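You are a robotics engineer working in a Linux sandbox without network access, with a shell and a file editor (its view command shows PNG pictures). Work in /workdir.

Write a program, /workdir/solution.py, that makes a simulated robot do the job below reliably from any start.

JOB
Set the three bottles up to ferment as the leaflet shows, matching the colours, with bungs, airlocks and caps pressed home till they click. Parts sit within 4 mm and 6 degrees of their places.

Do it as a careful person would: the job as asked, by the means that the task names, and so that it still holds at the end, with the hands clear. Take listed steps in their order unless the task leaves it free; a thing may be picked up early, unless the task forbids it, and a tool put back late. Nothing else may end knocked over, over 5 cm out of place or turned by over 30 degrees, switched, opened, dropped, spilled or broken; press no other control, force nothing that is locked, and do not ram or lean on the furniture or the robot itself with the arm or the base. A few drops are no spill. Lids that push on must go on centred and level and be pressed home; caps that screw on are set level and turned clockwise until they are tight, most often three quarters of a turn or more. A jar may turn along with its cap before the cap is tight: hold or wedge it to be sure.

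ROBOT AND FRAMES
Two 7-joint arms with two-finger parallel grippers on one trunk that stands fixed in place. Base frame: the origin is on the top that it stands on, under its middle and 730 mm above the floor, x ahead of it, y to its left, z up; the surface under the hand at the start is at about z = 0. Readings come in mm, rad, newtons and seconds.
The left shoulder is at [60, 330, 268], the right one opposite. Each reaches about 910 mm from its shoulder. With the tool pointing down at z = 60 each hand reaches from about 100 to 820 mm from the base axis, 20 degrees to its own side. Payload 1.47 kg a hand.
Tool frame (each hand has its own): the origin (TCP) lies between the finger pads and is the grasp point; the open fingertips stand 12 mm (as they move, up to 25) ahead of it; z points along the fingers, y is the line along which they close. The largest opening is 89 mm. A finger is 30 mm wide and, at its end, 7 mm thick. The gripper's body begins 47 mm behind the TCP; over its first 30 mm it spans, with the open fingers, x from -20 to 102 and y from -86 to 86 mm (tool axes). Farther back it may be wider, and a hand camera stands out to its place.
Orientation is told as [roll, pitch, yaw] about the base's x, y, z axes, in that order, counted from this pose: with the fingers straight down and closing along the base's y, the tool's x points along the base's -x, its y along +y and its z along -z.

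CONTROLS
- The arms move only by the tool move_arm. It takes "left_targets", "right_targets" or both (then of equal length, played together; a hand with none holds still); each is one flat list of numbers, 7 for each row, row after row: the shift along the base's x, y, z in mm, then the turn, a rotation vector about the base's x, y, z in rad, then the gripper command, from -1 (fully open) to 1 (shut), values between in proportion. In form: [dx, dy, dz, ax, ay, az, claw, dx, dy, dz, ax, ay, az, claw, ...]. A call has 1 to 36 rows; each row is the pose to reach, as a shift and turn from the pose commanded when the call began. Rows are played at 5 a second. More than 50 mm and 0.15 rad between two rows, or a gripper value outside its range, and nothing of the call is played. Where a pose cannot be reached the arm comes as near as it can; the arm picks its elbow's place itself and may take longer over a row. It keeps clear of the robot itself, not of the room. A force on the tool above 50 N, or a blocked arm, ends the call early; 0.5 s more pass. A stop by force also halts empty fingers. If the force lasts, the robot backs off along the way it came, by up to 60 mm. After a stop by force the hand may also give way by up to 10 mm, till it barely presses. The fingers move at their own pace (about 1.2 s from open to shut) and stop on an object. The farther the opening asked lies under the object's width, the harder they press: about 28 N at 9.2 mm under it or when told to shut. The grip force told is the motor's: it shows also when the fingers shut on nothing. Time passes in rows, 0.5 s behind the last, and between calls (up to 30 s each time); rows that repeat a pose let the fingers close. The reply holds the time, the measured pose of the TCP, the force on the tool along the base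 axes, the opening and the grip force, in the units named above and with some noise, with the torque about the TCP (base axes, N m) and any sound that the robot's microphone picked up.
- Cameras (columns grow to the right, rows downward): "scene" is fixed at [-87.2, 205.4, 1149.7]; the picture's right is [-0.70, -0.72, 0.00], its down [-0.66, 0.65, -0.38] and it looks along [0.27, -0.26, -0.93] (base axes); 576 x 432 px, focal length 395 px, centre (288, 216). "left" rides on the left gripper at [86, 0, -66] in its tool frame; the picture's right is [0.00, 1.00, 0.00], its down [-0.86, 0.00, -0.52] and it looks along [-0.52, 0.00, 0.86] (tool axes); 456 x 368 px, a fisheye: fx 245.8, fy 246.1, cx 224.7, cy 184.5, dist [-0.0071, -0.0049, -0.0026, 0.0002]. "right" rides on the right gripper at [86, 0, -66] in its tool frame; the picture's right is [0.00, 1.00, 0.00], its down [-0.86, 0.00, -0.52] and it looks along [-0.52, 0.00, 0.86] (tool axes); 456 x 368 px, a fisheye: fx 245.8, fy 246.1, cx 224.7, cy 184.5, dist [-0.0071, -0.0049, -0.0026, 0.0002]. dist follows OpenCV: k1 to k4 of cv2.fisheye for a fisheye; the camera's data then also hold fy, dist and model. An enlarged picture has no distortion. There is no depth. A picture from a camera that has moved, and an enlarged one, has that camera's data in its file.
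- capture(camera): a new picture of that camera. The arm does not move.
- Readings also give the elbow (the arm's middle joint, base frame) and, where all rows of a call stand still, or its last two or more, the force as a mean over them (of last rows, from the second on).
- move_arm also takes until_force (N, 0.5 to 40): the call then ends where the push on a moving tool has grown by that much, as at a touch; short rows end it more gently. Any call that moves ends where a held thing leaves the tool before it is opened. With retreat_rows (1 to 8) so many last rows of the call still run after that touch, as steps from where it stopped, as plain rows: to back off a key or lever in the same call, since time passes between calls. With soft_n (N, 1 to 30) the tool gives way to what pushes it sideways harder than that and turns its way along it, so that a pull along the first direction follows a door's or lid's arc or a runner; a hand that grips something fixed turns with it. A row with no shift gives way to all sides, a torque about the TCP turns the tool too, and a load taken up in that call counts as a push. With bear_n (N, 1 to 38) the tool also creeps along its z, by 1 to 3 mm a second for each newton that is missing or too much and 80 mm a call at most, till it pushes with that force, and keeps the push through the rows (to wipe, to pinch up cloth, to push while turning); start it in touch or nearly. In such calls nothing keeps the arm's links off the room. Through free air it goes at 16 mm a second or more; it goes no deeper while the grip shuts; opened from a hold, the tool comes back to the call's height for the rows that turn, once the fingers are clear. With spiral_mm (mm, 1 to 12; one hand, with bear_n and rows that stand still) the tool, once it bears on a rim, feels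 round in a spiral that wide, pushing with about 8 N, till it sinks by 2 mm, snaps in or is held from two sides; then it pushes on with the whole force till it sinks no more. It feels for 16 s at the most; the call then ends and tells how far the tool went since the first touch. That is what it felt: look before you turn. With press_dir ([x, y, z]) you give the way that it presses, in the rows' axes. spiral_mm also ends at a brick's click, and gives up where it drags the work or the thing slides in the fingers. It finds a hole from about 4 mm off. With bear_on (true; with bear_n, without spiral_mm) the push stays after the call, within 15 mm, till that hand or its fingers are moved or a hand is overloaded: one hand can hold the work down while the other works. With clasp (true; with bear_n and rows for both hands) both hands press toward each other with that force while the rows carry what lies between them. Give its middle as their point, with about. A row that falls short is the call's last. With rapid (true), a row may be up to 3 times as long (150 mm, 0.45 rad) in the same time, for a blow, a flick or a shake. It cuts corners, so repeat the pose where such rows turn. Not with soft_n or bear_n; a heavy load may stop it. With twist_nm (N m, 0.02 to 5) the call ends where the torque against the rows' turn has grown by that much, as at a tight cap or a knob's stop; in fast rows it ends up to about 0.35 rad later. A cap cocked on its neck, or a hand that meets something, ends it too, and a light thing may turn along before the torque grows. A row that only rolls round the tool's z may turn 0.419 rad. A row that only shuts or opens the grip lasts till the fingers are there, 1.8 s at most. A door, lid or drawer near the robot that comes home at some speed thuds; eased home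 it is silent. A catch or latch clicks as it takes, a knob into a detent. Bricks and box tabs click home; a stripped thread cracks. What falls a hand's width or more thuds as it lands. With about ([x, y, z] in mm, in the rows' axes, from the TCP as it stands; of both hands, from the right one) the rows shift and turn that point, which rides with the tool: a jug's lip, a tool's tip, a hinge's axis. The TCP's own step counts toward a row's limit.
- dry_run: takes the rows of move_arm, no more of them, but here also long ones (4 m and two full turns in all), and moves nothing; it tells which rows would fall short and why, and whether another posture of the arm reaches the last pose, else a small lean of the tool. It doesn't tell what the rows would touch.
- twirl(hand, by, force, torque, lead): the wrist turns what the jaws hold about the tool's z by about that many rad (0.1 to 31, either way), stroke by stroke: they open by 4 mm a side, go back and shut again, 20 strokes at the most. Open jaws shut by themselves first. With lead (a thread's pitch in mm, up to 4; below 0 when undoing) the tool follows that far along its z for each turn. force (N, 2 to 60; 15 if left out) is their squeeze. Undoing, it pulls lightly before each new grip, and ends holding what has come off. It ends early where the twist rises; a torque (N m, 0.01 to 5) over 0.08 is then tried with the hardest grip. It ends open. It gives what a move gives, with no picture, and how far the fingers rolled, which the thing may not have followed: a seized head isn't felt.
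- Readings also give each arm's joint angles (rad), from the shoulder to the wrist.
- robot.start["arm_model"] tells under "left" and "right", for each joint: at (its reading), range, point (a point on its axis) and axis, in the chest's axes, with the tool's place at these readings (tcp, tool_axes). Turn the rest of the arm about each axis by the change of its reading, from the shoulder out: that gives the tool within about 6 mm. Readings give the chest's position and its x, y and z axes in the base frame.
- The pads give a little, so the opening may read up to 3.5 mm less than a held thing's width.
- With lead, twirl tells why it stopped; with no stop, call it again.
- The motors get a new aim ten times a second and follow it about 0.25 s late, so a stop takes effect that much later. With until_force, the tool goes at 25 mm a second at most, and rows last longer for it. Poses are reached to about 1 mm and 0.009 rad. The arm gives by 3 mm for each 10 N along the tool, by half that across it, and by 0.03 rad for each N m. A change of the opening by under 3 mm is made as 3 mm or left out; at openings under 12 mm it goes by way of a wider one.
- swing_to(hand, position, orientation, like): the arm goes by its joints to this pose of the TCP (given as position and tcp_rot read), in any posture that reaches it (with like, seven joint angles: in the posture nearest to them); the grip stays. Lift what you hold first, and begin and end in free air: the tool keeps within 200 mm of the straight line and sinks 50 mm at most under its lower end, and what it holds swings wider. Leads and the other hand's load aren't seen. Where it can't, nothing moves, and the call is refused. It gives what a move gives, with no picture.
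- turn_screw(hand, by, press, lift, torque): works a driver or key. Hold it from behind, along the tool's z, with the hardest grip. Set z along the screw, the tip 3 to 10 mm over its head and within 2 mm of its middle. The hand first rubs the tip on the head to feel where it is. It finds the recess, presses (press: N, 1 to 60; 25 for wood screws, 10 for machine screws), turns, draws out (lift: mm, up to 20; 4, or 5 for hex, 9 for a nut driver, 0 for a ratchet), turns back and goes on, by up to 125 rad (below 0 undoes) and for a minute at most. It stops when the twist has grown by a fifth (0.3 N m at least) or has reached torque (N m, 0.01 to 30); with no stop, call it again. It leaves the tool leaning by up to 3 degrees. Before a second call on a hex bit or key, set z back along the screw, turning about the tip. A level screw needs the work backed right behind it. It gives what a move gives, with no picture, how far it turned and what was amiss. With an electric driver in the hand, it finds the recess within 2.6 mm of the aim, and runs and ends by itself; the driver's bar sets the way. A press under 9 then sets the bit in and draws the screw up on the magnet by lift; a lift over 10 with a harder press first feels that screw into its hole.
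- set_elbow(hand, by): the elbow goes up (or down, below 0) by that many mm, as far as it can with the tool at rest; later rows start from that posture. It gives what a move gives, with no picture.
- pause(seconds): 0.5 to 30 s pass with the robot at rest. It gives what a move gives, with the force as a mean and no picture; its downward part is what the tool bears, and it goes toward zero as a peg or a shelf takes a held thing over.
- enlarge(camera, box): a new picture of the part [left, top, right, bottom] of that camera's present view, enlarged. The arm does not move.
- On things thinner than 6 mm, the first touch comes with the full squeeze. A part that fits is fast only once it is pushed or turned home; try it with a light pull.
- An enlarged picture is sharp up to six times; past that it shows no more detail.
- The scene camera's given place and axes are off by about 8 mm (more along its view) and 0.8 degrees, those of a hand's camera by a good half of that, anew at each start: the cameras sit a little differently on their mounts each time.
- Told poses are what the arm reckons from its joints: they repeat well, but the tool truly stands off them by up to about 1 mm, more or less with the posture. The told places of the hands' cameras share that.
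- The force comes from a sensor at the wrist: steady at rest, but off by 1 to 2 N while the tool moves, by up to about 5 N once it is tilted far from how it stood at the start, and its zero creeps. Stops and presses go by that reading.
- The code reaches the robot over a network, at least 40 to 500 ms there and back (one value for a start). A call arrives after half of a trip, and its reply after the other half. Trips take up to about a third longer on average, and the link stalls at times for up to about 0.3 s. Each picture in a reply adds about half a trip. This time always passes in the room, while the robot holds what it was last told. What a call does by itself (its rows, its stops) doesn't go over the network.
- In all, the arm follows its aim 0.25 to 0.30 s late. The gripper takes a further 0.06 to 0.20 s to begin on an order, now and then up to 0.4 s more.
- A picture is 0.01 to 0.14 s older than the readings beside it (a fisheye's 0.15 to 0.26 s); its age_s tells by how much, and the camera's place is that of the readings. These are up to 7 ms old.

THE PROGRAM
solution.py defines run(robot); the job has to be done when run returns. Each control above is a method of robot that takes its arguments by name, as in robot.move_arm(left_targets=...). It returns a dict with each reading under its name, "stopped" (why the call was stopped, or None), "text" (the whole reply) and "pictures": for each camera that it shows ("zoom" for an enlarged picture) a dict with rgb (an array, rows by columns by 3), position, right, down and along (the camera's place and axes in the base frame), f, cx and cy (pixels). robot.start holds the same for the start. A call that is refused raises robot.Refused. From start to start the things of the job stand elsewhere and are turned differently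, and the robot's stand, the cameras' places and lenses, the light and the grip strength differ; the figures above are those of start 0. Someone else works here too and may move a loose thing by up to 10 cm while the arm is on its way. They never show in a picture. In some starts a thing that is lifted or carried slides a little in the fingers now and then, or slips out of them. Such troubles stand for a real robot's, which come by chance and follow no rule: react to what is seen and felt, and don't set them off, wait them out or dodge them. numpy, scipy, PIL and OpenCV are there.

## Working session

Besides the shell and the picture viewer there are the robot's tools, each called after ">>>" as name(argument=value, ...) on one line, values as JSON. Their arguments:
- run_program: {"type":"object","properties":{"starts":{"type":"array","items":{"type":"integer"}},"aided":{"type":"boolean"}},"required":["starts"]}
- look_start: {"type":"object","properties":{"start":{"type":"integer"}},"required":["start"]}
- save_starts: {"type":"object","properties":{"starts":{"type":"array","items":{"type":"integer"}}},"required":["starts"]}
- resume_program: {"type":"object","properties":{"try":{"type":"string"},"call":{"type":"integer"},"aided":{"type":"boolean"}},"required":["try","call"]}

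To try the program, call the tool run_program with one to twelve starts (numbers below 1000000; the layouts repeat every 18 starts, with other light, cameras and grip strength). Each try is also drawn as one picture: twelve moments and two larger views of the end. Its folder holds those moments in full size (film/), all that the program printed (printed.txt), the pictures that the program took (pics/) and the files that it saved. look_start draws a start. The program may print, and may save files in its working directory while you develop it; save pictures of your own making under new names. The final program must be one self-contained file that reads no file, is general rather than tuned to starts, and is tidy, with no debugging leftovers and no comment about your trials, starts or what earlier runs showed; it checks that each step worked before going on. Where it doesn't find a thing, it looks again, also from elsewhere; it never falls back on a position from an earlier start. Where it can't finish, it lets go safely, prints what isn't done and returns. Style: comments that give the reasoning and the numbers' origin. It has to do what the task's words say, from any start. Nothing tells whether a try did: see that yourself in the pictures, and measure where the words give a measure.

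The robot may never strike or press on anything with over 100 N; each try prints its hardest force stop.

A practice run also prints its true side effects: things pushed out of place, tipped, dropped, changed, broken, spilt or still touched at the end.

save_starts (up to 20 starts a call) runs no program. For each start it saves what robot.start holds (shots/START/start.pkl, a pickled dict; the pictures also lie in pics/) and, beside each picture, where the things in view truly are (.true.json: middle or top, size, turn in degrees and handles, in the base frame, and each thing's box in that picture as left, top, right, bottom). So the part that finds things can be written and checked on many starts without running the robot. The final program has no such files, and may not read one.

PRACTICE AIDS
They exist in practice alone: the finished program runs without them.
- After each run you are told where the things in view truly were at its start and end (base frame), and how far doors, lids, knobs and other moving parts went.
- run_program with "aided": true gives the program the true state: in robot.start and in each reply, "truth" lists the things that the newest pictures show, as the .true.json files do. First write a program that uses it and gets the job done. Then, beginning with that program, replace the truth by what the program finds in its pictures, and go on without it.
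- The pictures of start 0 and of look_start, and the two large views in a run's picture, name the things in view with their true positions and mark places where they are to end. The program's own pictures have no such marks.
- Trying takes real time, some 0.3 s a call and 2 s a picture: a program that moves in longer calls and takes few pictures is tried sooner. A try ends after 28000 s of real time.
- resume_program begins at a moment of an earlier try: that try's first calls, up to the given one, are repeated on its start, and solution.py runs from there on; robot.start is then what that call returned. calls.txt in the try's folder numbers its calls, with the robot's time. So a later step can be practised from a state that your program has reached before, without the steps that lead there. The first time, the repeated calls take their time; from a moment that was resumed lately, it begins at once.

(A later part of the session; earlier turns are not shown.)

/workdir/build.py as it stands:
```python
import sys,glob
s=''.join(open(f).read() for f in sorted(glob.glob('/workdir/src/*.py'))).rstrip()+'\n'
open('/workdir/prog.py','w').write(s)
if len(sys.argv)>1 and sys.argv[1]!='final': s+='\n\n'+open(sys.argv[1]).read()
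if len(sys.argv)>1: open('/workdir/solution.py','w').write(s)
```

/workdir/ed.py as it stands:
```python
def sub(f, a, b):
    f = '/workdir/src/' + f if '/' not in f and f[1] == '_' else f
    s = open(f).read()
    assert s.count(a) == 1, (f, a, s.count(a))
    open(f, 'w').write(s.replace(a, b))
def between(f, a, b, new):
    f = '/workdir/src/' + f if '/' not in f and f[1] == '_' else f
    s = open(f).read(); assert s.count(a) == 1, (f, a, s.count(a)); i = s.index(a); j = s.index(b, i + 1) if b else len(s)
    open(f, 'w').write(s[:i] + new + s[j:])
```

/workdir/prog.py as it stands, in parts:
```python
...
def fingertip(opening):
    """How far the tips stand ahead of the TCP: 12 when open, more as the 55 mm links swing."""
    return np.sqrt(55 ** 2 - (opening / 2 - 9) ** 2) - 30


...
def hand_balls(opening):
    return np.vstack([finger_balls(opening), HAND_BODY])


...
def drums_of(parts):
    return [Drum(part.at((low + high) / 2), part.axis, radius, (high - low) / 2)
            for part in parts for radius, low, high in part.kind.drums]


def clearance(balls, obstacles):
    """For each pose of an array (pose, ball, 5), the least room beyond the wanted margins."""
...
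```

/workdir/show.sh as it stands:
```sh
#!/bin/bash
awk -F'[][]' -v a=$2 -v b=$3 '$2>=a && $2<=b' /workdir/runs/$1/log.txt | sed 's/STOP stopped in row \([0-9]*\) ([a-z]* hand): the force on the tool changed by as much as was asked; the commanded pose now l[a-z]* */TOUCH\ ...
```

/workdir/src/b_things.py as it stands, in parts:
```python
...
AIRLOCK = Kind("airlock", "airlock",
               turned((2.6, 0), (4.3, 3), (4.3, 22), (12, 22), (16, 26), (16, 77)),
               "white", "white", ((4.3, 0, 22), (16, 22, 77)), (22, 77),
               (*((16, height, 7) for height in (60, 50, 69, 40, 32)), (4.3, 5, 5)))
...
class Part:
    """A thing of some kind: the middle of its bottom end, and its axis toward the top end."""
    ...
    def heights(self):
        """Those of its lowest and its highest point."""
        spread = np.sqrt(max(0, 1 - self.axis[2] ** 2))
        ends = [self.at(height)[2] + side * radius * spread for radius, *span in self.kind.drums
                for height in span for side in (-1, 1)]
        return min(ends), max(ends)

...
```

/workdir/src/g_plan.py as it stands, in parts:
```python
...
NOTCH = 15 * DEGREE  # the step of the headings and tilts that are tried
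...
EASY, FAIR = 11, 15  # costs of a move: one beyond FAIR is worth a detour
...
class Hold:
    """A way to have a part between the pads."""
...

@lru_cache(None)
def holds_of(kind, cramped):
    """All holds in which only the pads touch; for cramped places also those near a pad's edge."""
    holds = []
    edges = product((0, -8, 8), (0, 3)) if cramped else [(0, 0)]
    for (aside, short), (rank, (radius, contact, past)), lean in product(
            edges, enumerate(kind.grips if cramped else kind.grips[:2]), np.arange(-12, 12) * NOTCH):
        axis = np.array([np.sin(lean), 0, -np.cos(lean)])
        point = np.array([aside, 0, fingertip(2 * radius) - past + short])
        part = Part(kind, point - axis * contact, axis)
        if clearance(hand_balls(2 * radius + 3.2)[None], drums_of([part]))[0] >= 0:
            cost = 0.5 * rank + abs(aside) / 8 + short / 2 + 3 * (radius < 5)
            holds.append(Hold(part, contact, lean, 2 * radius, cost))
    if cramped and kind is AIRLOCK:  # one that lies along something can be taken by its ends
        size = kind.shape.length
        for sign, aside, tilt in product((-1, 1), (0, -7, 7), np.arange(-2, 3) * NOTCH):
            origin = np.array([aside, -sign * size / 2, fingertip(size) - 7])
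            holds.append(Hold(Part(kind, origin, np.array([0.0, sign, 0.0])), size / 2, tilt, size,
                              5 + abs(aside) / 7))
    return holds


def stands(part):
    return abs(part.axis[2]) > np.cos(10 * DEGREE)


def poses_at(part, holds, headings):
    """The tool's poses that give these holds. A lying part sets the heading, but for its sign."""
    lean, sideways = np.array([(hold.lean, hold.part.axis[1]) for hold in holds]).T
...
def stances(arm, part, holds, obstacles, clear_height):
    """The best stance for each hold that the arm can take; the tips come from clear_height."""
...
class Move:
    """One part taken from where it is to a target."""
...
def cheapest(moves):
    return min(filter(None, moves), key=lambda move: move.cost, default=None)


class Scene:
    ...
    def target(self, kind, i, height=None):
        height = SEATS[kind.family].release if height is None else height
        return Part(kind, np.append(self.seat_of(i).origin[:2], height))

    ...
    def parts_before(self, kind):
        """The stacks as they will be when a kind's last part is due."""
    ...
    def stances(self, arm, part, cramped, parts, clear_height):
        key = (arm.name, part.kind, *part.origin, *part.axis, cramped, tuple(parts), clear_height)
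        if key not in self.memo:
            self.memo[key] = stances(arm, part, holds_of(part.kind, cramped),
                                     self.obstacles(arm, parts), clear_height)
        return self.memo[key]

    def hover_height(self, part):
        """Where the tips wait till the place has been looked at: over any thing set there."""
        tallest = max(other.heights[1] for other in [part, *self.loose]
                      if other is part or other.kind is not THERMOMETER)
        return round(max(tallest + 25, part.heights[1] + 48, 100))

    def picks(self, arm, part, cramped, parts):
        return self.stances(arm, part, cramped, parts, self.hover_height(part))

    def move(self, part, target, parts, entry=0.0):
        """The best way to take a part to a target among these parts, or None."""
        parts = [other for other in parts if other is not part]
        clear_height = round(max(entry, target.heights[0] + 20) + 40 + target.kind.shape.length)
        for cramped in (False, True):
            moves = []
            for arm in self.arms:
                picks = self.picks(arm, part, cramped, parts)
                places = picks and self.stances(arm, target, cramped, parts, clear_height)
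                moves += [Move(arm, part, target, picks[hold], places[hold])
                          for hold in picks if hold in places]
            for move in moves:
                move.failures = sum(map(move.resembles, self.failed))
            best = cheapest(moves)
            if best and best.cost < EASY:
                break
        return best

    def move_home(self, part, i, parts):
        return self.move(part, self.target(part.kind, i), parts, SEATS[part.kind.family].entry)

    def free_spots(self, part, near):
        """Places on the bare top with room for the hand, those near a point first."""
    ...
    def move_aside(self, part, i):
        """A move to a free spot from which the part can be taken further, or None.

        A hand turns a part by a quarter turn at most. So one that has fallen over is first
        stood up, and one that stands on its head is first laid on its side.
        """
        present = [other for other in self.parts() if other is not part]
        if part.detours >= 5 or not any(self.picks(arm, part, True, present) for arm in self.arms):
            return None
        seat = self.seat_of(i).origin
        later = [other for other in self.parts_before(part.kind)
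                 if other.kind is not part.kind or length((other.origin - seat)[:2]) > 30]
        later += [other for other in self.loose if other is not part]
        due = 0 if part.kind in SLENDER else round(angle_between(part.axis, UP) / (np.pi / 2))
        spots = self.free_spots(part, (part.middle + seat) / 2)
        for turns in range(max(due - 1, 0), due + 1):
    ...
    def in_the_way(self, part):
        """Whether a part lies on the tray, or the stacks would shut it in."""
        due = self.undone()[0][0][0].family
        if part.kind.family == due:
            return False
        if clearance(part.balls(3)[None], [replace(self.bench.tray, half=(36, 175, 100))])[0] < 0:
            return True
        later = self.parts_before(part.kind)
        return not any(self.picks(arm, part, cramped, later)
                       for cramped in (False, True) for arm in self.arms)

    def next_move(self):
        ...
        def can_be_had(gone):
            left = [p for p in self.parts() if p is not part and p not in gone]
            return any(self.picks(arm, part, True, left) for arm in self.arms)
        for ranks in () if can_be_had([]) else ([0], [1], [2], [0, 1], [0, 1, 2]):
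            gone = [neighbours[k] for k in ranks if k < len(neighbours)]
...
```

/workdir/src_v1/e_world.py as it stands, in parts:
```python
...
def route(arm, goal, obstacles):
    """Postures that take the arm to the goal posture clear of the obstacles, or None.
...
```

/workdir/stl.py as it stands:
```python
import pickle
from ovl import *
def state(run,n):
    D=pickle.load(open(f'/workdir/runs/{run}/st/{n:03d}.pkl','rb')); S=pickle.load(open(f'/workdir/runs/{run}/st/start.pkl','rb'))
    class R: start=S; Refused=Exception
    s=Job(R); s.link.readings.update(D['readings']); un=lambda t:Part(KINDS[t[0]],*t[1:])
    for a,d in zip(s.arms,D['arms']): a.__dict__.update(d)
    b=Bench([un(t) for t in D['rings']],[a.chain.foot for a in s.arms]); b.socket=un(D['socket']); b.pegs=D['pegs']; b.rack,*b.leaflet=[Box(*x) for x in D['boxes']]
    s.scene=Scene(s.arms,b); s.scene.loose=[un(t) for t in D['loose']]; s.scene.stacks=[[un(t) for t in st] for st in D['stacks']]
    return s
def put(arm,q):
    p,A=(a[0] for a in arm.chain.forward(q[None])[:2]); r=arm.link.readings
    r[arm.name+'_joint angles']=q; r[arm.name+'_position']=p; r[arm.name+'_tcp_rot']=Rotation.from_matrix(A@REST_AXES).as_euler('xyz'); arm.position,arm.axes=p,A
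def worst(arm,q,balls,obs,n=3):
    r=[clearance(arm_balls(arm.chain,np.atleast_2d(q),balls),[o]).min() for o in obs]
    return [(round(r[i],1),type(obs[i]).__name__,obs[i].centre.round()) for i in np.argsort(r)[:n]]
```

```bash
cd /workdir && python3 - <<'EOF'
from ed import *
G='g_plan.py'
between(G, '@lru_cache(None)', 'def stands(', '''@lru_cache(None)
def holds_of(kind, cramped):
    """Holds in which only the pads touch.

    For cramped places (1) there are also those near a pad's edge, and for the worst (2) the
    same with the tilts in between.
    """
    holds = []
    edges = product((0, -8, 8), (0, 3)) if cramped else [(0, 0)]
    grips = enumerate(kind.grips if cramped else kind.grips[:2])
    leans = (np.arange(-12, 12) + 0.5 * (cramped == 2)) * NOTCH
    for (aside, short), (rank, (radius, contact, past)), lean in product(edges, grips, leans):
        axis = np.array([np.sin(lean), 0, -np.cos(lean)])
        point = np.array([aside, 0, fingertip(2 * radius) - past + short])
        part = Part(kind, point - axis * contact, axis)
        if clearance(hand_balls(2 * radius + 3.2)[None], drums_of([part]))[0] >= 0:
            cost = 0.5 * rank + abs(aside) / 8 + short / 2 + 3 * (radius < 5)
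            holds.append(Hold(part, contact, lean, 2 * radius, cost))
    if cramped == 1 and kind is AIRLOCK:  # one that lies along something is taken by its ends
        size = kind.shape.length
        for sign, aside, tilt in product((-1, 1), (0, -7, 7), np.arange(-2, 3) * NOTCH):
            origin = np.array([aside, -sign * size / 2, fingertip(size) - 7])
            part = Part(kind, origin, np.array([0.0, sign, 0.0]))
            holds.append(Hold(part, size / 2, tilt, size, 5 + abs(aside) / 7))
    return holds


''')
between(G, '    def picks(self, arm', '    def move_home(', '''    def picks(self, arm, part, cramped, parts):
        return self.stances(arm, part, cramped, parts, self.hover_height(part))

    def can_pick(self, part, parts):
        parts = [other for other in parts if other is not part]
        return any(self.picks(arm, part, cramped, parts) for cramped in range(3) for arm in self.arms)

    def move(self, part, target, parts, entry=0.0):
        """The best way to take a part to a target among these parts, or None."""
        parts = [other for other in parts if other is not part]
        clear_height = round(max(entry, target.heights[0] + 20) + 40 + target.kind.shape.length)
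        moves = []
        for cramped, good_enough in enumerate((EASY, FAIR, np.inf)):
            for arm in self.arms:
                picks = self.picks(arm, part, cramped, parts)
                places = picks and self.stances(arm, target, cramped, parts, clear_height)
                moves += [Move(arm, part, target, picks[hold], places[hold])
                          for hold in picks if hold in places]
            for move in moves:
                move.failures = sum(map(move.resembles, self.failed))
            if any(move.cost < good_enough for move in moves):
                break
        return cheapest(moves)

''')
sub(G, "if part.detours >= 5 or not any(self.picks(arm, part, True, present) for arm in self.arms):", "if part.detours >= 5 or not self.can_pick(part, present):")
sub(G, '''        later = self.parts_before(part.kind)
        return not any(self.picks(arm, part, cramped, later)
                       for cramped in (False, True) for arm in self.arms)
''', '''        return not self.can_pick(part, self.parts_before(part.kind))
''')
sub(G, '''            left = [p for p in self.parts() if p is not part and p not in gone]
            return any(self.picks(arm, part, True, left) for arm in self.arms)
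''', '''            return self.can_pick(part, [other for other in self.parts() if other not in gone])
''')
EOF
python3 build.py tail_dev.py; export OMP_NUM_THREADS=1; (timeout 570 python3 t8.py 0 7 8 > v/a.txt 2>&1 &  timeout 570 python3 t8.py 15 16 17 > v/b.txt 2>&1; wait); cat v/a.txt v/b.txt
```

```text
0 92s airL>(595,30,90):5h69 airL>(395,230,90):2 pluL>0:2 cidL>1:2 gooR>2:2 yelR>1:2 greR>2:3 purR>0:4/15,15 airL>0:8/45,-45 airR>1:9/45,-45 airR>2:11/30,-60 floL>0:5 floR>2:6/-15,-15h42~0s floR>1:7/-15,-15h42 capL>2:4~1s capL>0:10/-30,-30h8 capR>(170,-145,0):12/-38,-38h8 capL>1:3~1s theR>3:3/-15,-15
7 111s airL>(220,5,90):9/-60,30 pluL>0:2 gooL>2:2 cidR>1:2 yelL>1:3 greR>2:3 purR>0:5/15,15 airL>1:9/45,-45 airR>2:10/51,-38 airL>0:12/30,-60h50 floR>1:4 floR>2:7/-15,-15h42 floL>0:12/-30,-30h42~0s capR>2:3 capL>0:5h8 capL>1:12/-30,-30h8 theR>3:3/-15,-15
8 113s airR>(295,-420,90):9h5 gooL>2:2 pluL>0:4 cidL>1:4/-15,-15 yelL>1:2 purL>0:3 greL>2:4/-15,-15 airL>1:8/45,-45 airL>0:12/30,-60h50 airR>(295,-420,90):5/-15,-15 airL>2:8/45,-45 floL>1:4 floL>0:5 floR>2:6/-15,-15h42 capR>0:3 capR>2:3 capR>1:8/-15,-15h8 theR>3:3/-15,-15
15 78s airL>(495,255,90):8h38.5 gooL>2:2 cidL>1:2 pluL>0:3 greL>2:3 yelL>1:3 purL>0:6/15,15 airL>0:7/45,-45 airR>1:9/45,-45 airR>2:14/30,-60h50 floL>1:4 floL>2:4 floL>0:8/-15,-15h42 capL>0:3 capR>2:3 capL>1:5/15,15h8 theR>3:3/-15,-15
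16 130s pluL>0:2 gooL>2:4/-15,-15 cidL>1:4/-15,-15 yelL>1:2 greL>2:3 purR>0:3 airR>2:12/45,-30h40 airL>1:12/-30,60h50 airL>(220,80,90):3/-15,-15 airR>0:11/30,-60 floR>1:4 floL>0:4 floR>2:5h42 capR>2:3 capL>1:3 capL>0:5/15,15h8 theR>3:3/-15,-15
17 267s pluL>0:2 gooL>2:2 cidL>1:4/-15,-15 yelL>1:2 purL>0:3 greR>2:3 airL>(570,105,90):2 airL>1:8/45,-45 airR>(570,55,90):11/30,30h50 airL>0:11/60,-30h69 airL>(570,55,90):3 airL>2:11/60,-30h69 floR>2:4 floR>1:4 floL>0:6/-15,-15h42 capL>0:3 capR>2:3 capR>1:12/-30,-30h8 theR>3:3/-15,-15
```

```bash
cd /workdir && python3 build.py tail_dev.py && python3 -c "import ast;ast.parse(open('solution.py').read())"
free -m
```

```text
               total        used        free      shared  buff/cache   available
Mem:            3984         299        3768          13          81        3685
Swap:              0           0           0
```

>>> run_program(starts=[0,200,202,205,215], aided=true)

```text
start 0: the program ran to its end; ended at 908 s after 600 calls; force stops 0; side effects: none; picture: runs/020_start0/film.png
truly, at the start (base frame, mm): plum wine bottle middle [511.0, 117.0, 75.0], turned 16.0 degrees; airlock float middle [276.0, -287.0, 24.0], turned 114.0 degrees; cider bottle middle [562.0, 345.0, 75.0], turned 63.0 degrees; airlock float middle [132.0, 186.0, 24.0], turned -118.0 degrees; gooseberry wine bottle middle [220.0, 167.0, 75.0], turned -90.0 degrees; airlock float middle [429.0, -25.0, 24.0], turned 80.0 degrees; thermometer middle [362.0, -478.0, 84.0], turned -88.0 degrees; purple bung middle [294.0, 287.0, 15.0], turned -39.0 degrees; airlock middle [245.0, -476.0, 16.0], turned -13.0 degrees; dust cap middle [186.0, -169.0, 8.0], turned 47.0 degrees; yellow bung middle [201.0, 75.0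, 15.0], turned 17.0 degrees; airlock middle [302.0, -110.0, 34.0], turned 88.0 degrees; dust cap middle [69.0, -62.0, 8.0], turned 95.0 degrees; green bung middle [467.0, 31.0, 15.0], turned -120.0 degrees; airlock middle [381.0, -204.0, 34.0], turned -78.0 degrees; dust cap middle [85.0, -237.0, 8.0], turned -38.0 degrees
truly, at the end (base frame, mm): plum wine bottle middle [340.0, 55.0, 93.0], turned 1.0 degrees; airlock float middle [341.0, -50.0, 213.0], turned 84.0 degrees; cider bottle middle [340.0, -50.0, 93.0], turned 48.0 degrees; airlock float middle [337.0, -156.0, 213.0], turned -102.0 degrees; gooseberry wine bottle middle [340.0, -155.0, 93.0], turned -90.0 degrees; airlock float middle [341.0, 56.0, 213.0], turned 16.0 degrees; thermometer middle [339.0, -221.0, 90.0], turned -103.0 degrees; purple bung middle [340.0, 55.0, 169.0], turned -66.0 degrees; airlock middle [340.0, -50.0, 201.0], turned -12.0 degrees; dust cap middle [340.0, -50.0, 238.0], turned -58.0 degrees; yellow bung middle [340.0, -50.0, 169.0], turned -14.0 degrees; airlock middle [340.0, 55.0, 201.0], turned 52.0 degrees; dust cap middle [340.0, 55.0, 238.0], turned -10.0 degrees; green bung middle [340.0, -155.0, 169.0], turned -149.0 degrees; airlock middle [340.0, -155.0, 201.0], turned -56.0 degrees; dust cap middle [340.0, -155.0, 238.0], turned -9.0 degrees
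taking the airlock aside
taking the airlock aside
taking the plum bottle to the purple ring
taking the cider bottle to the yellow ring
taking the gooseberry bottle to the green ring
taking the yellow bung to the yellow ring
taking the green bung to the green ring
taking the purple bung to the purple ring
taking the airlock to the purple ring
taking the airlock to the yellow ring
taking the airlock to the green ring
taking the float to the purple ring
taking the float to the green ring
taking the float to the yellow ring
taking the cap to the yellow ring
taking the cap to the purple ring
taking the cap aside
taking the cap to the green ring
taking the thermometer to the socket
done

start 200: the program ran to its end; ended at 1477 s after 982 calls; force stops 0; side effects: none; picture: runs/020_start200/film.png
truly, at the start (base frame, mm): plum wine bottle middle [431.0, 366.0, 75.0], turned -141.0 degrees; airlock float middle [486.0, -19.0, 24.0], turned -95.0 degrees; cider bottle middle [189.0, 364.0, 75.0], turned 104.0 degrees; airlock float middle [583.0, -36.0, 24.0], turned -97.0 degrees; gooseberry wine bottle middle [344.0, 233.0, 75.0], turned -101.0 degrees; airlock float middle [282.0, -113.0, 24.0], turned -69.0 degrees; thermometer middle [457.0, -439.0, 84.0], turned -80.0 degrees; purple bung middle [280.0, 92.0, 15.0], turned -180.0 degrees; airlock middle [315.0, -301.0, 16.0], turned 2.0 degrees; dust cap middle [246.0, -175.0, 8.0], turned 35.0 degrees; yellow bung middle [478.0, 72.0, 15.0], turned 102.0 degrees; airlock middle [336.0, 9.0, 34.0], turned -24.0 degrees; dust cap middle [214.0, -417.0, 8.0], turned -80.0 degrees; green bung middle [221.0, 218.0, 15.0], turned 176.0 degrees; airlock middle [481.0, -80.0, 16.0], turned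 148.0 degrees; dust cap middle [298.0, -435.0, 8.0], turned -121.0 degrees
truly, at the end (base frame, mm): plum wine bottle middle [391.0, 104.0, 93.0], turned 161.0 degrees; airlock float middle [391.0, -106.0, 213.0], turned -122.0 degrees; cider bottle middle [390.0, 0.0, 93.0], turned 104.0 degrees; airlock float middle [393.0, 104.0, 213.0], turned -169.0 degrees; gooseberry wine bottle middle [390.0, -106.0, 93.0], turned -15.0 degrees; airlock float middle [391.0, 0.0, 213.0], turned -25.0 degrees; thermometer middle [390.0, -170.0, 90.0], turned 175.0 degrees; purple bung middle [391.0, 104.0, 169.0], turned 31.0 degrees; airlock middle [391.0, 104.0, 201.0], turned 48.0 degrees; dust cap middle [391.0, 104.0, 238.0], turned -56.0 degrees; yellow bung middle [390.0, 0.0, 169.0], turned 74.0 degrees; airlock middle [390.0, 0.0, 201.0], turned 73.0 degrees; dust cap middle [390.0, -106.0, 238.0], turned 7.0 degrees; green bung middle [390.0, -106.0, 169.0], turned 176.0 degrees; airlock middle [390.0, -106.0, 201.0], turned 40.0 degrees; dust cap middle [390.0, 0.0, 238.0], turned 43.0 degrees
taking the airlock aside
stopped in row 5 (right hand): the held thing left the tool; looking again
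taking the plum bottle to the purple ring
stopped in row 5 (left hand): the held thing left the tool; looking again
taking the gooseberry bottle to the green ring
taking the plum bottle to the purple ring
taking the cider bottle to the yellow ring
taking the purple bung to the purple ring
taking the yellow bung to the yellow ring
taking the green bung to the green ring
taking the airlock to the yellow ring
taking the airlock to the purple ring
taking the airlock aside
taking the airlock to the green ring
taking the float to the yellow ring
taking the float to the purple ring
taking the float to the green ring
taking the cap to the purple ring
taking the cap to the yellow ring
taking the cap to the green ring
the cap is not where it was; looking again
taking the cap aside
swing_to was refused: it found no way there; nothing moved; looking again
taking the cap to the green ring
the right arm fell short of a pose; looking again
taking the cap aside
swing_to was refused: it found no way there; nothing moved; looking again
taking the cap aside
swing_to was refused: it found no way there; nothing moved; looking again
taking the cap aside
taking the cap to the green ring
taking the thermometer to the socket
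done

start 202: the program ran to its end; ended at 953 s after 566 calls; force stops 0; side effects: none; picture: runs/020_start202/film.png
truly, at the start (base frame, mm): plum wine bottle middle [190.0, 403.0, 75.0], turned 1.0 degrees; airlock float middle [49.0, 101.0, 24.0], turned -137.0 degrees; cider bottle middle [464.0, 193.0, 75.0], turned 132.0 degrees; airlock float middle [161.0, 124.0, 24.0], turned 58.0 degrees; gooseberry wine bottle middle [406.0, 87.0, 75.0], turned 43.0 degrees; airlock float middle [178.0, -316.0, 24.0], turned 162.0 degrees; thermometer middle [320.0, -430.0, 84.0], turned -86.0 degrees; purple bung middle [114.0, 209.0, 15.0], turned -46.0 degrees; airlock middle [394.0, -27.0, 16.0], turned -12.0 degrees; dust cap middle [77.0, -216.0, 8.0], turned 125.0 degrees; yellow bung middle [107.0, 35.0, 15.0], turned 23.0 degrees; airlock middle [149.0, -236.0, 16.0], turned -38.0 degrees; dust cap middle [222.0, -455.0, 8.0], turned -68.0 degrees; green bung middle [183.0, 38.0, 15.0], turned -97.0 degrees; airlock middle [427.0, -397.0, 16.0], turned -176.0 degrees; dust cap middle [395.0, -295.0, 8.0], turned -169.0 degrees
truly, at the end (base frame, mm): plum wine bottle middle [291.0, 106.0, 93.0], turned -15.0 degrees; airlock float middle [291.0, 1.0, 213.0], turned -169.0 degrees; cider bottle middle [290.0, 0.0, 93.0], turned 133.0 degrees; airlock float middle [292.0, 105.0, 213.0], turned 33.0 degrees; gooseberry wine bottle middle [289.0, -105.0, 93.0], turned 28.0 degrees; airlock float middle [289.0, -104.0, 213.0], turned 145.0 degrees; thermometer middle [290.0, -170.0, 90.0], turned -131.0 degrees; purple bung middle [291.0, 106.0, 169.0], turned -121.0 degrees; airlock middle [291.0, 106.0, 201.0], turned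 -117.0 degrees; dust cap middle [289.0, -105.0, 238.0], turned 35.0 degrees; yellow bung middle [290.0, 0.0, 169.0], turned 38.0 degrees; airlock middle [289.0, -105.0, 201.0], turned 156.0 degrees; dust cap middle [290.0, 0.0, 238.0], turned -23.0 degrees; green bung middle [289.0, -105.0, 169.0], turned -157.0 degrees; airlock middle [290.0, 0.0, 201.0], turned -107.0 degrees; dust cap middle [291.0, 106.0, 238.0], turned -33.0 degrees
taking the gooseberry bottle to the green ring
taking the cider bottle to the yellow ring
taking the plum bottle to the purple ring
taking the green bung to the green ring
taking the yellow bung to the yellow ring
taking the purple bung to the purple ring
taking the airlock to the purple ring
taking the airlock to the green ring
taking the airlock aside
taking the airlock to the yellow ring
taking the float to the purple ring
taking the float to the yellow ring
taking the float to the green ring
taking the cap to the purple ring
taking the cap to the yellow ring
taking the cap to the green ring
taking the thermometer to the socket
done

start 205: the program ran to its end; ended at 1558 s after 923 calls; force stops 0; side effects: none; picture: runs/020_start205/film.png
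truly, at the start (base frame, mm): plum wine bottle middle [566.0, 128.0, 75.0], turned 35.0 degrees; airlock float middle [171.0, -273.0, 24.0], turned -42.0 degrees; cider bottle middle [166.0, 127.0, 75.0], turned 178.0 degrees; airlock float middle [294.0, 150.0, 24.0], turned 178.0 degrees; gooseberry wine bottle middle [596.0, 259.0, 75.0], turned -58.0 degrees; airlock float middle [284.0, -351.0, 24.0], turned 70.0 degrees; thermometer middle [364.0, -447.0, 84.0], turned -90.0 degrees; purple bung middle [268.0, 350.0, 15.0], turned -166.0 degrees; airlock middle [206.0, -354.0, 31.0], turned 34.0 degrees; dust cap middle [494.0, -114.0, 8.0], turned 3.0 degrees; yellow bung middle [154.0, -83.0, 15.0], turned 87.0 degrees; airlock middle [500.0, -35.0, 16.0], turned -57.0 degrees; dust cap middle [477.0, -299.0, 8.0], turned 13.0 degrees; green bung middle [575.0, 12.0, 15.0], turned 151.0 degrees; airlock middle [402.0, -99.0, 57.0], turned 136.0 degrees; dust cap middle [197.0, -361.0, 8.0], turned 35.0 degrees
truly, at the end (base frame, mm): plum wine bottle middle [389.0, 105.0, 93.0], turned 35.0 degrees; airlock float middle [388.0, 104.0, 213.0], turned 4.0 degrees; cider bottle middle [390.0, 0.0, 93.0], turned 148.0 degrees; airlock float middle [389.0, 1.0, 213.0], turned -14.0 degrees; gooseberry wine bottle middle [390.0, -105.0, 93.0], turned -103.0 degrees; airlock float middle [392.0, -106.0, 213.0], turned 74.0 degrees; thermometer middle [389.0, -170.0, 90.0], turned -168.0 degrees; purple bung middle [389.0, 105.0, 169.0], turned -180.0 degrees; airlock middle [390.0, 0.0, 201.0], turned 176.0 degrees; dust cap middle [389.0, 105.0, 238.0], turned 0.0 degrees; yellow bung middle [390.0, 0.0, 169.0], turned 133.0 degrees; airlock middle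 [389.0, 105.0, 201.0], turned 46.0 degrees; dust cap middle [390.0, -105.0, 238.0], turned 73.0 degrees; green bung middle [390.0, -105.0, 169.0], turned 105.0 degrees; airlock middle [390.0, -105.0, 201.0], turned 32.0 degrees; dust cap middle [390.0, 0.0, 238.0], turned 65.0 degrees
taking the airlock aside
taking the plum bottle to the purple ring
taking the gooseberry bottle to the green ring
taking the cider bottle to the yellow ring
stopped in row 5 (right hand): the held thing left the tool; looking again
taking the cider bottle to the yellow ring
the cider bottle is not in the fingers; looking again
taking the cider bottle to the yellow ring
taking the yellow bung to the yellow ring
taking the green bung to the green ring
taking the purple bung to the purple ring
taking the airlock to the green ring
taking the airlock to the purple ring
taking the airlock to the yellow ring
swing_to was refused: it found no way there; nothing moved; looking again
taking the airlock to the yellow ring
swing_to was refused: it found no way there; nothing moved; looking again
taking the airlock to the yellow ring
swing_to was refused: it found no way there; nothing moved; looking again
taking the airlock aside
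taking the airlock to the yellow ring
taking the float to the yellow ring
taking the float to the green ring
taking the float to the purple ring
taking the cap to the green ring
taking the cap to the purple ring
no cap is to be seen; looking again
taking the cap to the yellow ring
taking the thermometer to the socket
done

start 215: the program ran to its end; ended at 1231 s after 755 calls; force stops 0; side effects: none; picture: runs/020_start215/film.png
truly, at the start (base frame, mm): plum wine bottle middle [340.0, 382.0, 75.0], turned -50.0 degrees; airlock float middle [456.0, 169.0, 24.0], turned 112.0 degrees; cider bottle middle [168.0, 214.0, 75.0], turned 30.0 degrees; airlock float middle [193.0, 30.0, 24.0], turned 176.0 degrees; gooseberry wine bottle middle [257.0, 530.0, 75.0], turned 123.0 degrees; airlock float middle [187.0, 120.0, 24.0], turned -105.0 degrees; thermometer middle [345.0, -321.0, 84.0], turned -93.0 degrees; purple bung middle [594.0, 143.0, 15.0], turned -150.0 degrees; airlock middle [264.0, 14.0, 16.0], turned -85.0 degrees; dust cap middle [181.0, -338.0, 8.0], turned 37.0 degrees; yellow bung middle [461.0, 381.0, 15.0], turned -51.0 degrees; airlock middle [524.0, 18.0, 16.0], turned 67.0 degrees; dust cap middle [233.0, -86.0, 8.0], turned -164.0 degrees; green bung middle [250.0, 107.0, 15.0], turned -78.0 degrees; airlock middle [203.0, -275.0, 16.0], turned 174.0 degrees; dust cap middle [469.0, -139.0, 8.0], turned -157.0 degrees
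truly, at the end (base frame, mm): plum wine bottle middle [391.0, 205.0, 93.0], turned -20.0 degrees; airlock float middle [391.0, 205.0, 213.0], turned 174.0 degrees; cider bottle middle [390.0, 99.0, 93.0], turned -60.0 degrees; airlock float middle [390.0, 99.0, 213.0], turned 174.0 degrees; gooseberry wine bottle middle [389.0, -5.0, 93.0], turned -30.0 degrees; airlock float middle [390.0, -5.0, 213.0], turned -103.0 degrees; thermometer middle [389.0, -71.0, 90.0], turned -123.0 degrees; purple bung middle [391.0, 205.0, 169.0], turned -120.0 degrees; airlock middle [390.0, 99.0, 201.0], turned 32.0 degrees; dust cap middle [390.0, 99.0, 238.0], turned 54.0 degrees; yellow bung middle [390.0, 99.0, 169.0], turned -66.0 degrees; airlock middle [389.0, -5.0, 201.0], turned 176.0 degrees; dust cap middle [391.0, 205.0, 238.0], turned -134.0 degrees; green bung middle [389.0, -5.0, 169.0], turned -166.0 degrees; airlock middle [391.0, 205.0, 201.0], turned 79.0 degrees; dust cap middle [389.0, -5.0, 238.0], turned -16.0 degrees
taking the plum bottle to the purple ring
taking the gooseberry bottle to the green ring
taking the cider bottle to the yellow ring
taking the yellow bung to the yellow ring
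taking the purple bung to the purple ring
taking the green bung to the green ring
taking the airlock aside
stopped (left hand): the held thing left the tool; looking again
taking the airlock aside
taking the airlock to the green ring
taking the airlock aside
taking the airlock to the purple ring
taking the airlock aside
taking the airlock to the yellow ring
the airlock is not in its place; looking again
taking the airlock to the yellow ring
taking the float to the green ring
taking the float to the yellow ring
taking the float to the purple ring
taking the cap to the purple ring
taking the cap to the green ring
taking the cap to the yellow ring
taking the thermometer to the socket
done
```

```bash
cd /workdir; for r in 0 200 202 205 215; do echo "--- $r"; grep "MISHAP\|END\|WINDING\|left the tool" runs/020_start$r/log.txt | cut -c1-150; done; grep -c REFUSED runs/020_start*/log.txt
```

```text
--- 0
[412] WINDING 0s 3
[457] WINDING 1s 4
[546] WINDING 1s 5
[558] WINDING 0s 2
[600] END real 936 MB 698
--- 200
[122] R move [  0.2  -0.4 -98.5] rot 0.0 uf=None t=164.1 at [170.4  29.2  60.4] w=66.7 g=0.1 F=[-0.5, 0.4, 0.2] STOP stopped in row 5 (right hand): th
[122] MISHAP in set_down stopped in row 5 (right hand): the held thing left the tool
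[187] L move [ 0.   0.  63.9] rot 0.0 uf=None t=263.7 at [430.3 366.2 219.9] w=28.5 g=0.0 F=[-0.6, -0.1, 0.7] STOP stopped in row 5 (left hand): the h
[187] MISHAP in fetch stopped in row 5 (left hand): the held thing left the tool
[621] MISHAP in fetch the cap is not where it was
[680] MISHAP in fetch swing_to was refused: it found no way there; nothing moved
[735] MISHAP in fetch the right arm fell short of a pose
[796] MISHAP in fetch swing_to was refused: it found no way there; nothing moved
[850] MISHAP in fetch swing_to was refused: it found no way there; nothing moved
[919] WINDING 0s 3
[982] END real 1412 MB 657
--- 202
[229] WINDING 1s 2
[238] WINDING 2s 2
[288] WINDING 0s 3
[299] WINDING 0s 2
[566] END real 974 MB 701
--- 205
[181] R move [ 0.   0.  63.2] rot 0.0 uf=None t=283.5 at [165.6 127.3 220.3] w=24.3 g=0.0 F=[0.1, -0.5, -0.4] STOP stopped in row 5 (right hand): the 
[181] MISHAP in fetch stopped in row 5 (right hand): the held thing left the tool
[242] MISHAP in fetch the cider bottle is not in the fingers
[467] WINDING 1s 3
[474] MISHAP in fetch swing_to was refused: it found no way there; nothing moved
[476] WINDING 0s 2
[530] MISHAP in fetch swing_to was refused: it found no way there; nothing moved
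[586] MISHAP in fetch swing_to was refused: it found no way there; nothing moved
[738] WINDING 0s 3
[815] MISHAP in next_move no cap is to be seen
[923] END real 1459 MB 706
--- 215
[278] L swing to [564.6 125.8 159. ] t=415.8 at [556.7 108.4 152.1] w=20.7 g=0.1 F=[-0.1, 0.8, 0.7] STOP stopped (left hand): the held thing left the 
[278] MISHAP in set_down stopped (left hand): the held thing left the tool
[482] MISHAP in check_placed the airlock is not in its place
[755] END real 1386 MB 661
runs/020_start0/log.txt:0
runs/020_start200/log.txt:9
runs/020_start202/log.txt:0
runs/020_start205/log.txt:9
runs/020_start215/log.txt:1
```

View /workdir/runs/020_start200/film.png

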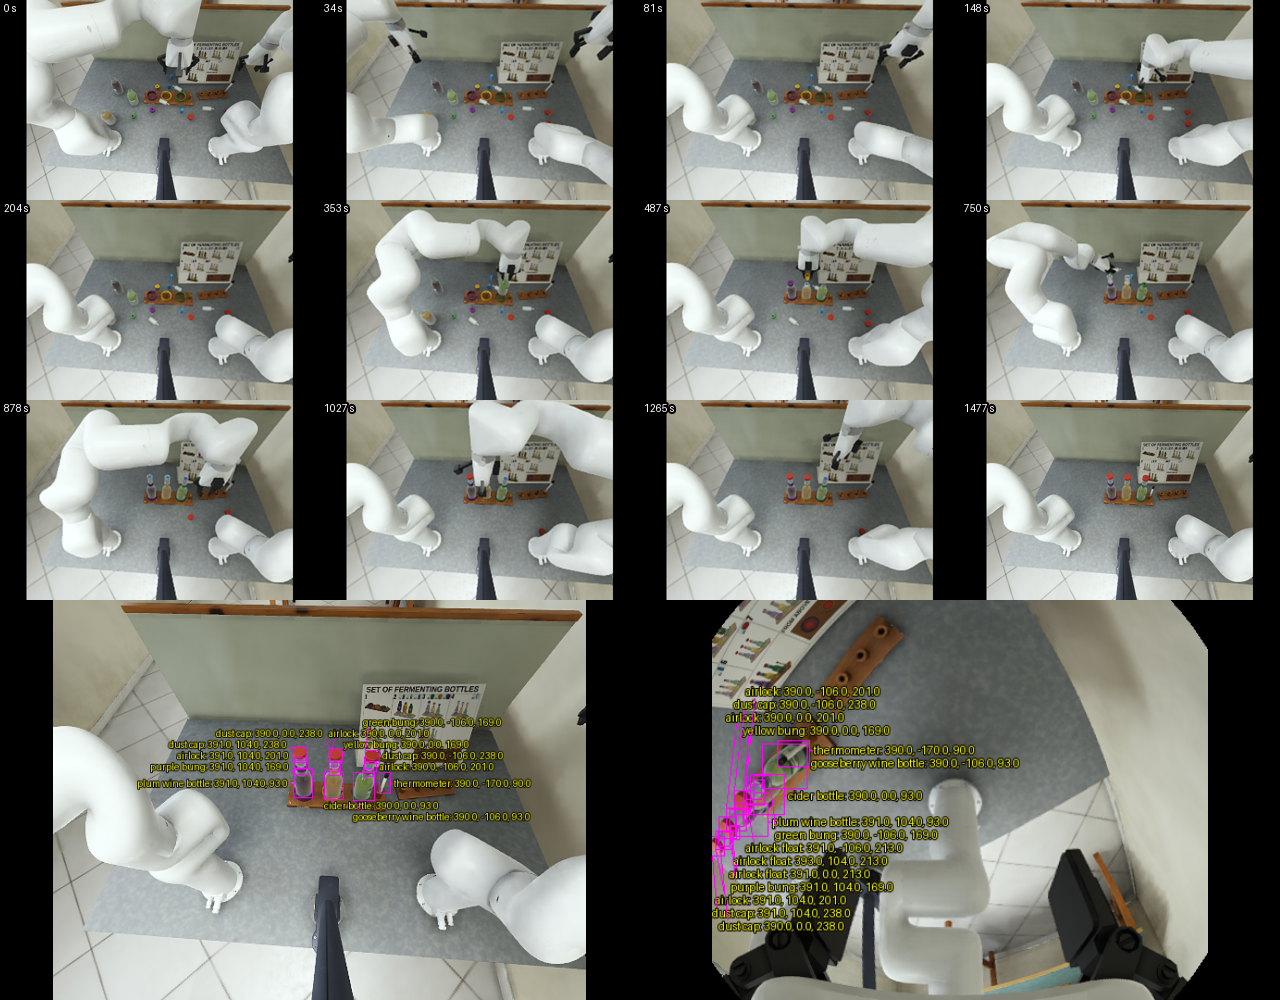

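```bash
cd /workdir && ./show.sh 020_start205 176 182 200; grep -n "== survey" runs/020_start205/log.txt | cut -c1-420 | head -2; ./show.sh 020_start205 232 243 200; echo; ./show.sh 020_start215 455 483 200;  grep "== survey" runs/020_start215/log.txt | tail -1 | cut -c1-420
```

```text
[176] FIT review cider bottle sup 0.72 d=[ 0.4 -0.2 0.1] dang=0.0 o=[165.8 127.2 0.2] tilt=0.0 | vs cider bottle [-0.2 0.2 0.2] tilt 0
[176] FIT review yellow bung sup 0.98 d=[ 0.7 -0.7 -0.1] dang=0.0 o=[154. -84.3 0.1] tilt=0.0 | vs yellow bung [ 0. -1.3 0.1] tilt 0
[176] FIT review airlock sup 0.79 d=[ 1.1 -0.4 -0.1] dang=0.4 o=[205.6 -31.2 15.9] tilt=90.0 | vs airlock [ 0. -0.4 -0.1] tilt 90
[176] FIT review airlock sup 0.82 d=[ 1. -1.1 -2. ] dang=1.5 o=[205.6 -32. 13.5] tilt=88.6 | vs airlock [-0.1 -1.1 -1.5] tilt 90
[177] R move [ 0.5 -0.3 -31.8] at [166.1 126.6 187.5] w=42.4 g=0.1 F=[0.1, -0.2, -0.1] 
[178] FIT fetch cider bottle sup 0.90 d=[-0.5 -0.2 -0. ] dang=0.0 o=[165.2 127.1 0.2] tilt=0.0 | vs cider bottle [-0.8 0.1 0.2] tilt 0
[178] FIT fetch cider bottle sup 0.82 d=[-0.1 -0.1 0.1] dang=0.0 o=[165.7 127.1 0.4] tilt=0.0 | vs cider bottle [-0.3 0.1 0.4] tilt 0
[179] R move [ -0.1 -0.1 -31.4] uf=6 at [165.3 127.1 156.9] w=42.4 g=0.0 F=[0.2, 0.1, -0.1] 
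[180] R move [0. 0. 0.] at [165.4 127.1 157.2] w=33.9 g=26.2 F=[0.0, -0.6, 0.1] 
[181] R move [ 0. 0. 63.2] at [165.6 127.3 220.3] w=24.3 g=0.0 F=[0.1, -0.5, -0.4] STOP stopped in row 5 (right hand): the held thing left the tool; the commanded pose is now the measured one 
[181] MISHAP in fetch stopped in row 5 (right hand): the held thing left the tool
67:[108] == survey 192s plum bottle[566.2 129.3  75.9]/0 cider bottle[165.3 127.5  75.1]/0 gooseberry bottle[595.7 260.2  76.4]/0 purple bung[265.9 351.   15.1]/0 yellow bung[153.3 -83.6  15.1]/0 green bung[575.   13.   14.3]/0 float[ 170.3 -273.5   23.3]/0 float[ 283.4 -352.1   23.4]/0 float[293.4 149.9  23.4]/0 cap[ 494.6 -114.4    7. ]/0 cap[ 476.5 -299.4    7.2]/0 thermometer[ 363.6 -446.7   83. ]/0 airlock[401.9
213:[234] == survey 61s cider bottle[392.7  -7.8  92.9]/0 purple bung[267.3 350.2  15.4]/0 yellow bung[153.5 -83.6  15.1]/0 green bung[574.6  12.6  14.9]/0 float[ 283.3 -351.2   23.5]/0 float[ 169.8 -273.    23.5]/0 float[293.8 149.2  23.6]/0 cap[ 476.  -298.6    7.5]/0 cap[ 493.9 -114.2    7. ]/0 cap[ 473.8 -288.1   28.9]/76 thermometer[ 363.6 -445.9   83.1]/0 airlock[ 205.5 -353.9   31.2]/90 airlock[498.8 -33.6  15
[232] R swing to [230.9 20.5 370. ] at [230.4 21.2 370. ] w=88.8 g=0.1 F=[0.3, -0.2, -0.3] 
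[234] == survey 61s cider bottle[392.7 -7.8 92.9]/0 purple bung[267.3 350.2 15.4]/0 yellow bung[153.5 -83.6 15.1]/0 green bung[574.6 12.6 14.9]/0 float[ 283.3 -351.2 23.5]/0 float[ 169.8 -273. 23.5]/0
[234] == next_move 2s right cider bottle [392.7 -7.8 92.9] -> 1 [389.8 0.1 93. ] cost 1.6 head/tilt [array([60., 0.]), array([60., 0.])] contact 141 hc 0.0
[236] R swing to [392.7 -7.8 238. ] at [392.6 -8.2 237.3] w=42.4 g=0.0 F=[0.0, -0.1, -0.2] 
[238] FIT review cider bottle sup 0.47 d=[ 4. 4.1 -0. ] dang=0.0 o=[396.7 -3.7 17.9] tilt=0.0 | vs gooseberry wine bottle [ 6.7 101.3 -0.1] tilt 0
[238] FIT review green bung sup 0.97 d=[ 0.5 0.1 -0. ] dang=0.0 o=[575.1 12.6 -0.1] tilt=0.0 | vs green bung [ 0.1 0.6 -0.1] tilt 0
[238] FIT review float sup 0.84 d=[ 1.3 0.2 -0. ] dang=0.0 o=[295.2 149.4 0.1] tilt=0.0 | vs airlock float [ 1.2 -0.6 -0.4] tilt 0
[238] FIT review cap sup 0.93 d=[ 0.8 -0.6 -0.1] dang=0.0 o=[ 494.7 -114.9 -0.6] tilt=0.0 | vs dust cap [ 0.7 -0.9 -1.1] tilt 0
[238] FIT review airlock sup 0.76 d=[ 1.4 -1.2 -0.1] dang=0.9 o=[467.2 -54.6 15.9] tilt=90.0 | vs airlock [ 0.2 0.1 -0.1] tilt 91
[238] FIT review airlock sup 0.94 d=[ 3.6 -4.8 -7.5] dang=8.1 o=[468.2 -55.7 12.4] tilt=96.5 | vs airlock [ 2.3 -3.4 -8. ] tilt 91
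[238] FIT review airlock sup 0.76 d=[-1.6 0. -0.1] dang=2.9 o=[205.2 -30.7 15.9] tilt=90.0 | vs airlock [-0.2 0.1 -0.1] tilt 90
[238] FIT review airlock sup 0.84 d=[-4. -0.9 -3.7] dang=1.9 o=[202. -31.2 11.6] tilt=89.0 | vs airlock [-2.6 -0.9 -3.8] tilt 90
[239] R move [ 3.9 4.1 -32.1] at [396.5 -3.6 206.4] w=42.4 g=0.1 F=[0.0, -0.2, -0.2] 
[240] FIT fetch cider bottle sup 0.47 d=[-0.1 0.4 -0. ] dang=0.0 o=[396.6 -3.3 17.9] tilt=0.0 | vs gooseberry wine bottle [ 6.6 101.7 -0.1] tilt 0
[240] FIT fetch cider bottle sup 0.46 d=[-0.1 0.7 -0.1] dang=0.0 o=[396.5 -3. 17.8] tilt=0.0 | vs gooseberry wine bottle [ 6.5 102. -0.2] tilt 0
[241] R move [ -0.1 0.7 -31.6] uf=6 at [396.7 -3.4 173.7] w=42.4 g=0.1 F=[0.2, 0.1, 0.1] 
[242] MISHAP in fetch the cider bottle is not in the fingers
[243] R move [ 0. 0. 63.7] at [397. -3.3 238. ] w=23.2 g=0.1 F=[-0.1, -0.1, -0.1] 

[455] FIT review airlock sup 0.82 d=[ 0. 0.8 -0.1] dang=0.1 o=[581.5 93.6 15.9] tilt=90.0 | vs airlock [ 0.2 0.4 -0.1] tilt 91
[455] FIT review airlock sup 0.95 d=[ 0.2 0.8 -5. ] dang=6.6 o=[581.3 93.7 15.1] tilt=96.5 | vs airlock [ 0.4 0.4 -5.2] tilt 91
[456] L move [ -0. 0.7 -56.2] rot 0.2 at [560.1 162.4 70.1] w=40.8 g=0.0 F=[0.0, 0.7, -0.2] 
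[457] FIT fetch airlock sup 0.97 d=[ 0.1 -0.2 0.1] dang=0.1 o=[581.5 93.4 16.1] tilt=90.0 | vs airlock [0.3 0.2 0.1] tilt 91
[457] FIT fetch airlock sup 0.99 d=[ 0.1 -0.2 1. ] dang=1.2 o=[581.5 93.3 17.7] tilt=91.2 | vs airlock [0.3 0.2 0.8] tilt 91
[457] FIT fetch airlock sup 0.89 d=[ 0. -0. -0.] dang=0.0 o=[581.5 93.5 16. ] tilt=90.0 | vs airlock [ 0.3 0.3 -0. ] tilt 91
[457] FIT fetch airlock sup 0.89 d=[ 0.1 -0.2 0. ] dang=1.3 o=[581.5 93.4 16.8] tilt=91.3 | vs airlock [ 0.3 0.2 -0.1] tilt 91
[458] L move [ 0.1 -0. -41.5] uf=6 at [560.2 163. 28.4] w=40.8 g=0.0 F=[0.2, 0.3, 0.0] 
[459] L move [0. 0. 0.] at [560.1 163. 28.5] w=32.0 g=22.4 F=[0.1, 0.2, 0.4] 
[460] L move [ 0. 0. 97.7] at [559.7 162.9 126. ] w=32.0 g=23.4 F=[0.4, 0.3, -0.4] 
[461] FIT measure_load airlock sup 0.63 d=[-0.3 -0.1 -0. ] dang=0.0 o=[580.6 93.2 113.3] tilt=89.9 | vs airlock [ 1.4 -5.9 35.4] tilt 42
[461] FIT measure_load airlock sup 0.70 d=[-0.2 -1.1 -2.7] dang=1.2 o=[580.6 92.2 109.9] tilt=88.6 | vs airlock [ 1.5 -7. 32.8] tilt 42
[461] == fetch 9s True
[462] L swing to [560.3 163.6 126.7] at [560.2 163.7 126.2] w=32.0 g=23.3 F=[-0.9, 0.7, 0.3] 
[463] L swing to [378.9 96.7 327.2] at [379. 96.7 327.2] w=32.0 g=22.9 F=[-0.7, 0.8, 0.4] 
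[464] L swing to [378.8 96.6 327.2] at [378.6 96.3 327.1] w=32.0 g=22.8 F=[1.6, -1.7, 0.4] 
[465] L move [0. 0. 0.] at [378.8 96.6 326.8] w=32.0 g=22.5 F=[1.7, -1.7, 0.4] 
[466] FIT measure_load airlock sup 0.55 d=[ 0.3 0.2 -0.2] dang=0.0 o=[391.3 100.2 253.8] tilt=0.2 | vs airlock [-32.8 -8.8 -6.7] tilt 48
[466] FIT measure_load airlock sup 0.61 d=[ 2.3 0.6 -0. ] dang=1.7 o=[394.4 100.9 254.1] tilt=1.8 | vs airlock [-30.8 -8.4 -6.5] tilt 48
[466] FIT measure_seat yellow bung sup 0.75 d=[ 0.1 -0.7 -0.3] dang=0.0 o=[390.9 99.1 153.7] tilt=0.0 | vs yellow bung [ 0.9 0.1 -0.3] tilt 0
[467] L move [ -0.4 -1.1 -57.8] at [378.3 95.9 269.1] w=32.0 g=23.7 F=[1.6, -1.8, 0.3] 
[468] FIT measure_load airlock sup 0.56 d=[-0.1 0. -0.1] dang=0.0 o=[390.7 99.5 196. ] tilt=0.2 | vs airlock [-33.5 -8.4 -6.5] tilt 48
[468] FIT measure_load airlock sup 0.64 d=[ 2.2 0.9 -2.7] dang=2.6 o=[391.3 99.8 193.5] tilt=2.5 | vs airlock [-31.2 -7.5 -9. ] tilt 48
[468] FIT measure_seat yellow bung sup 0.78 d=[-0.1 0.1 0.1] dang=0.0 o=[390.8 99.2 154.1] tilt=0.0 | vs yellow bung [0.8 0.2 0.1] tilt 0
[469] L move [ 0.1 -0.3 -8. ] at [378.5 95.7 261.9] w=32.0 g=23.2 F=[1.6, -1.8, 0.8] 
[470] L move [ 0. 0. -29.8] uf=5 at [378.6 95.1 231.9] w=32.0 g=23.2 F=[1.7, -1.8, 0.7] 
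[470] == insert 13s None
[472] L move [ 0. 0. 95.7] at [378. 94.9 327.4] w=40.8 g=0.0 F=[1.6, -1.8, 0.7] 
[473] FIT check_placed airlock sup 0.23 d=[-1.2 0.4 -5.2] dang=0.0 o=[389.6 99.7 157.8] tilt=0.0 | vs yellow bung [-0.4 0.7 27.3] tilt 0
[474] L swing to [390.8 99.3 340. ] at [390.7 98.6 339.9] w=40.8 g=0.1 F=[-0.9, 1.0, 0.8] 
[476] FIT check_placed airlock sup 0.31 d=[-0.6 -0.2 -6.2] dang=0.0 o=[390.2 99. 156.8] tilt=0.0 | vs yellow bung [ 0.2 0. 26.3] tilt 0
[477] L swing to [390.8 99.2 340. ] at [390.7 99.2 340.4] w=40.8 g=0.0 F=[-0.8, 0.6, 0.6] 
[479] FIT check_placed airlock sup 0.36 d=[-0.7 -0.2 -7.2] dang=7.5 o=[395. 100.6 156.1] tilt=7.5 | vs yellow bung [ 0.1 0.1 25.3] tilt 0
[480] L swing to [390.8 99.2 340. ] at [390.7 99. 340.2] w=41.1 g=0.1 F=[-0.6, 0.8, 1.0] 
[482] FIT check_placed airlock sup 0.35 d=[-0.8 0. -7.2] dang=6.9 o=[394.6 99.3 156.1] tilt=6.9 | vs yellow bung [-0. 0.3 25.3] tilt 0
[482] MISHAP in check_placed the airlock is not in its place
[530] == survey 49s float[456.7 177.6  23.3]/0 float[185.6 120.4  23.3]/0 float[192.1  32.1  23.4]/0 cap[ 468.7 -138.3    7.7]/0 cap[ 178.7 -334.8    7.7]/0 cap[231.8 -85.1   7.4]/0 thermometer[ 342.7 -318.3   83.3]/0 airlock[469.  153.   20.6]/96 mounts [array([ 2.5, -2.1,  5.1,  0. ,  0. , -0.1]), array([-3.3,  1. ,  6.8,  0.3, -0.1,  0.3])]
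```

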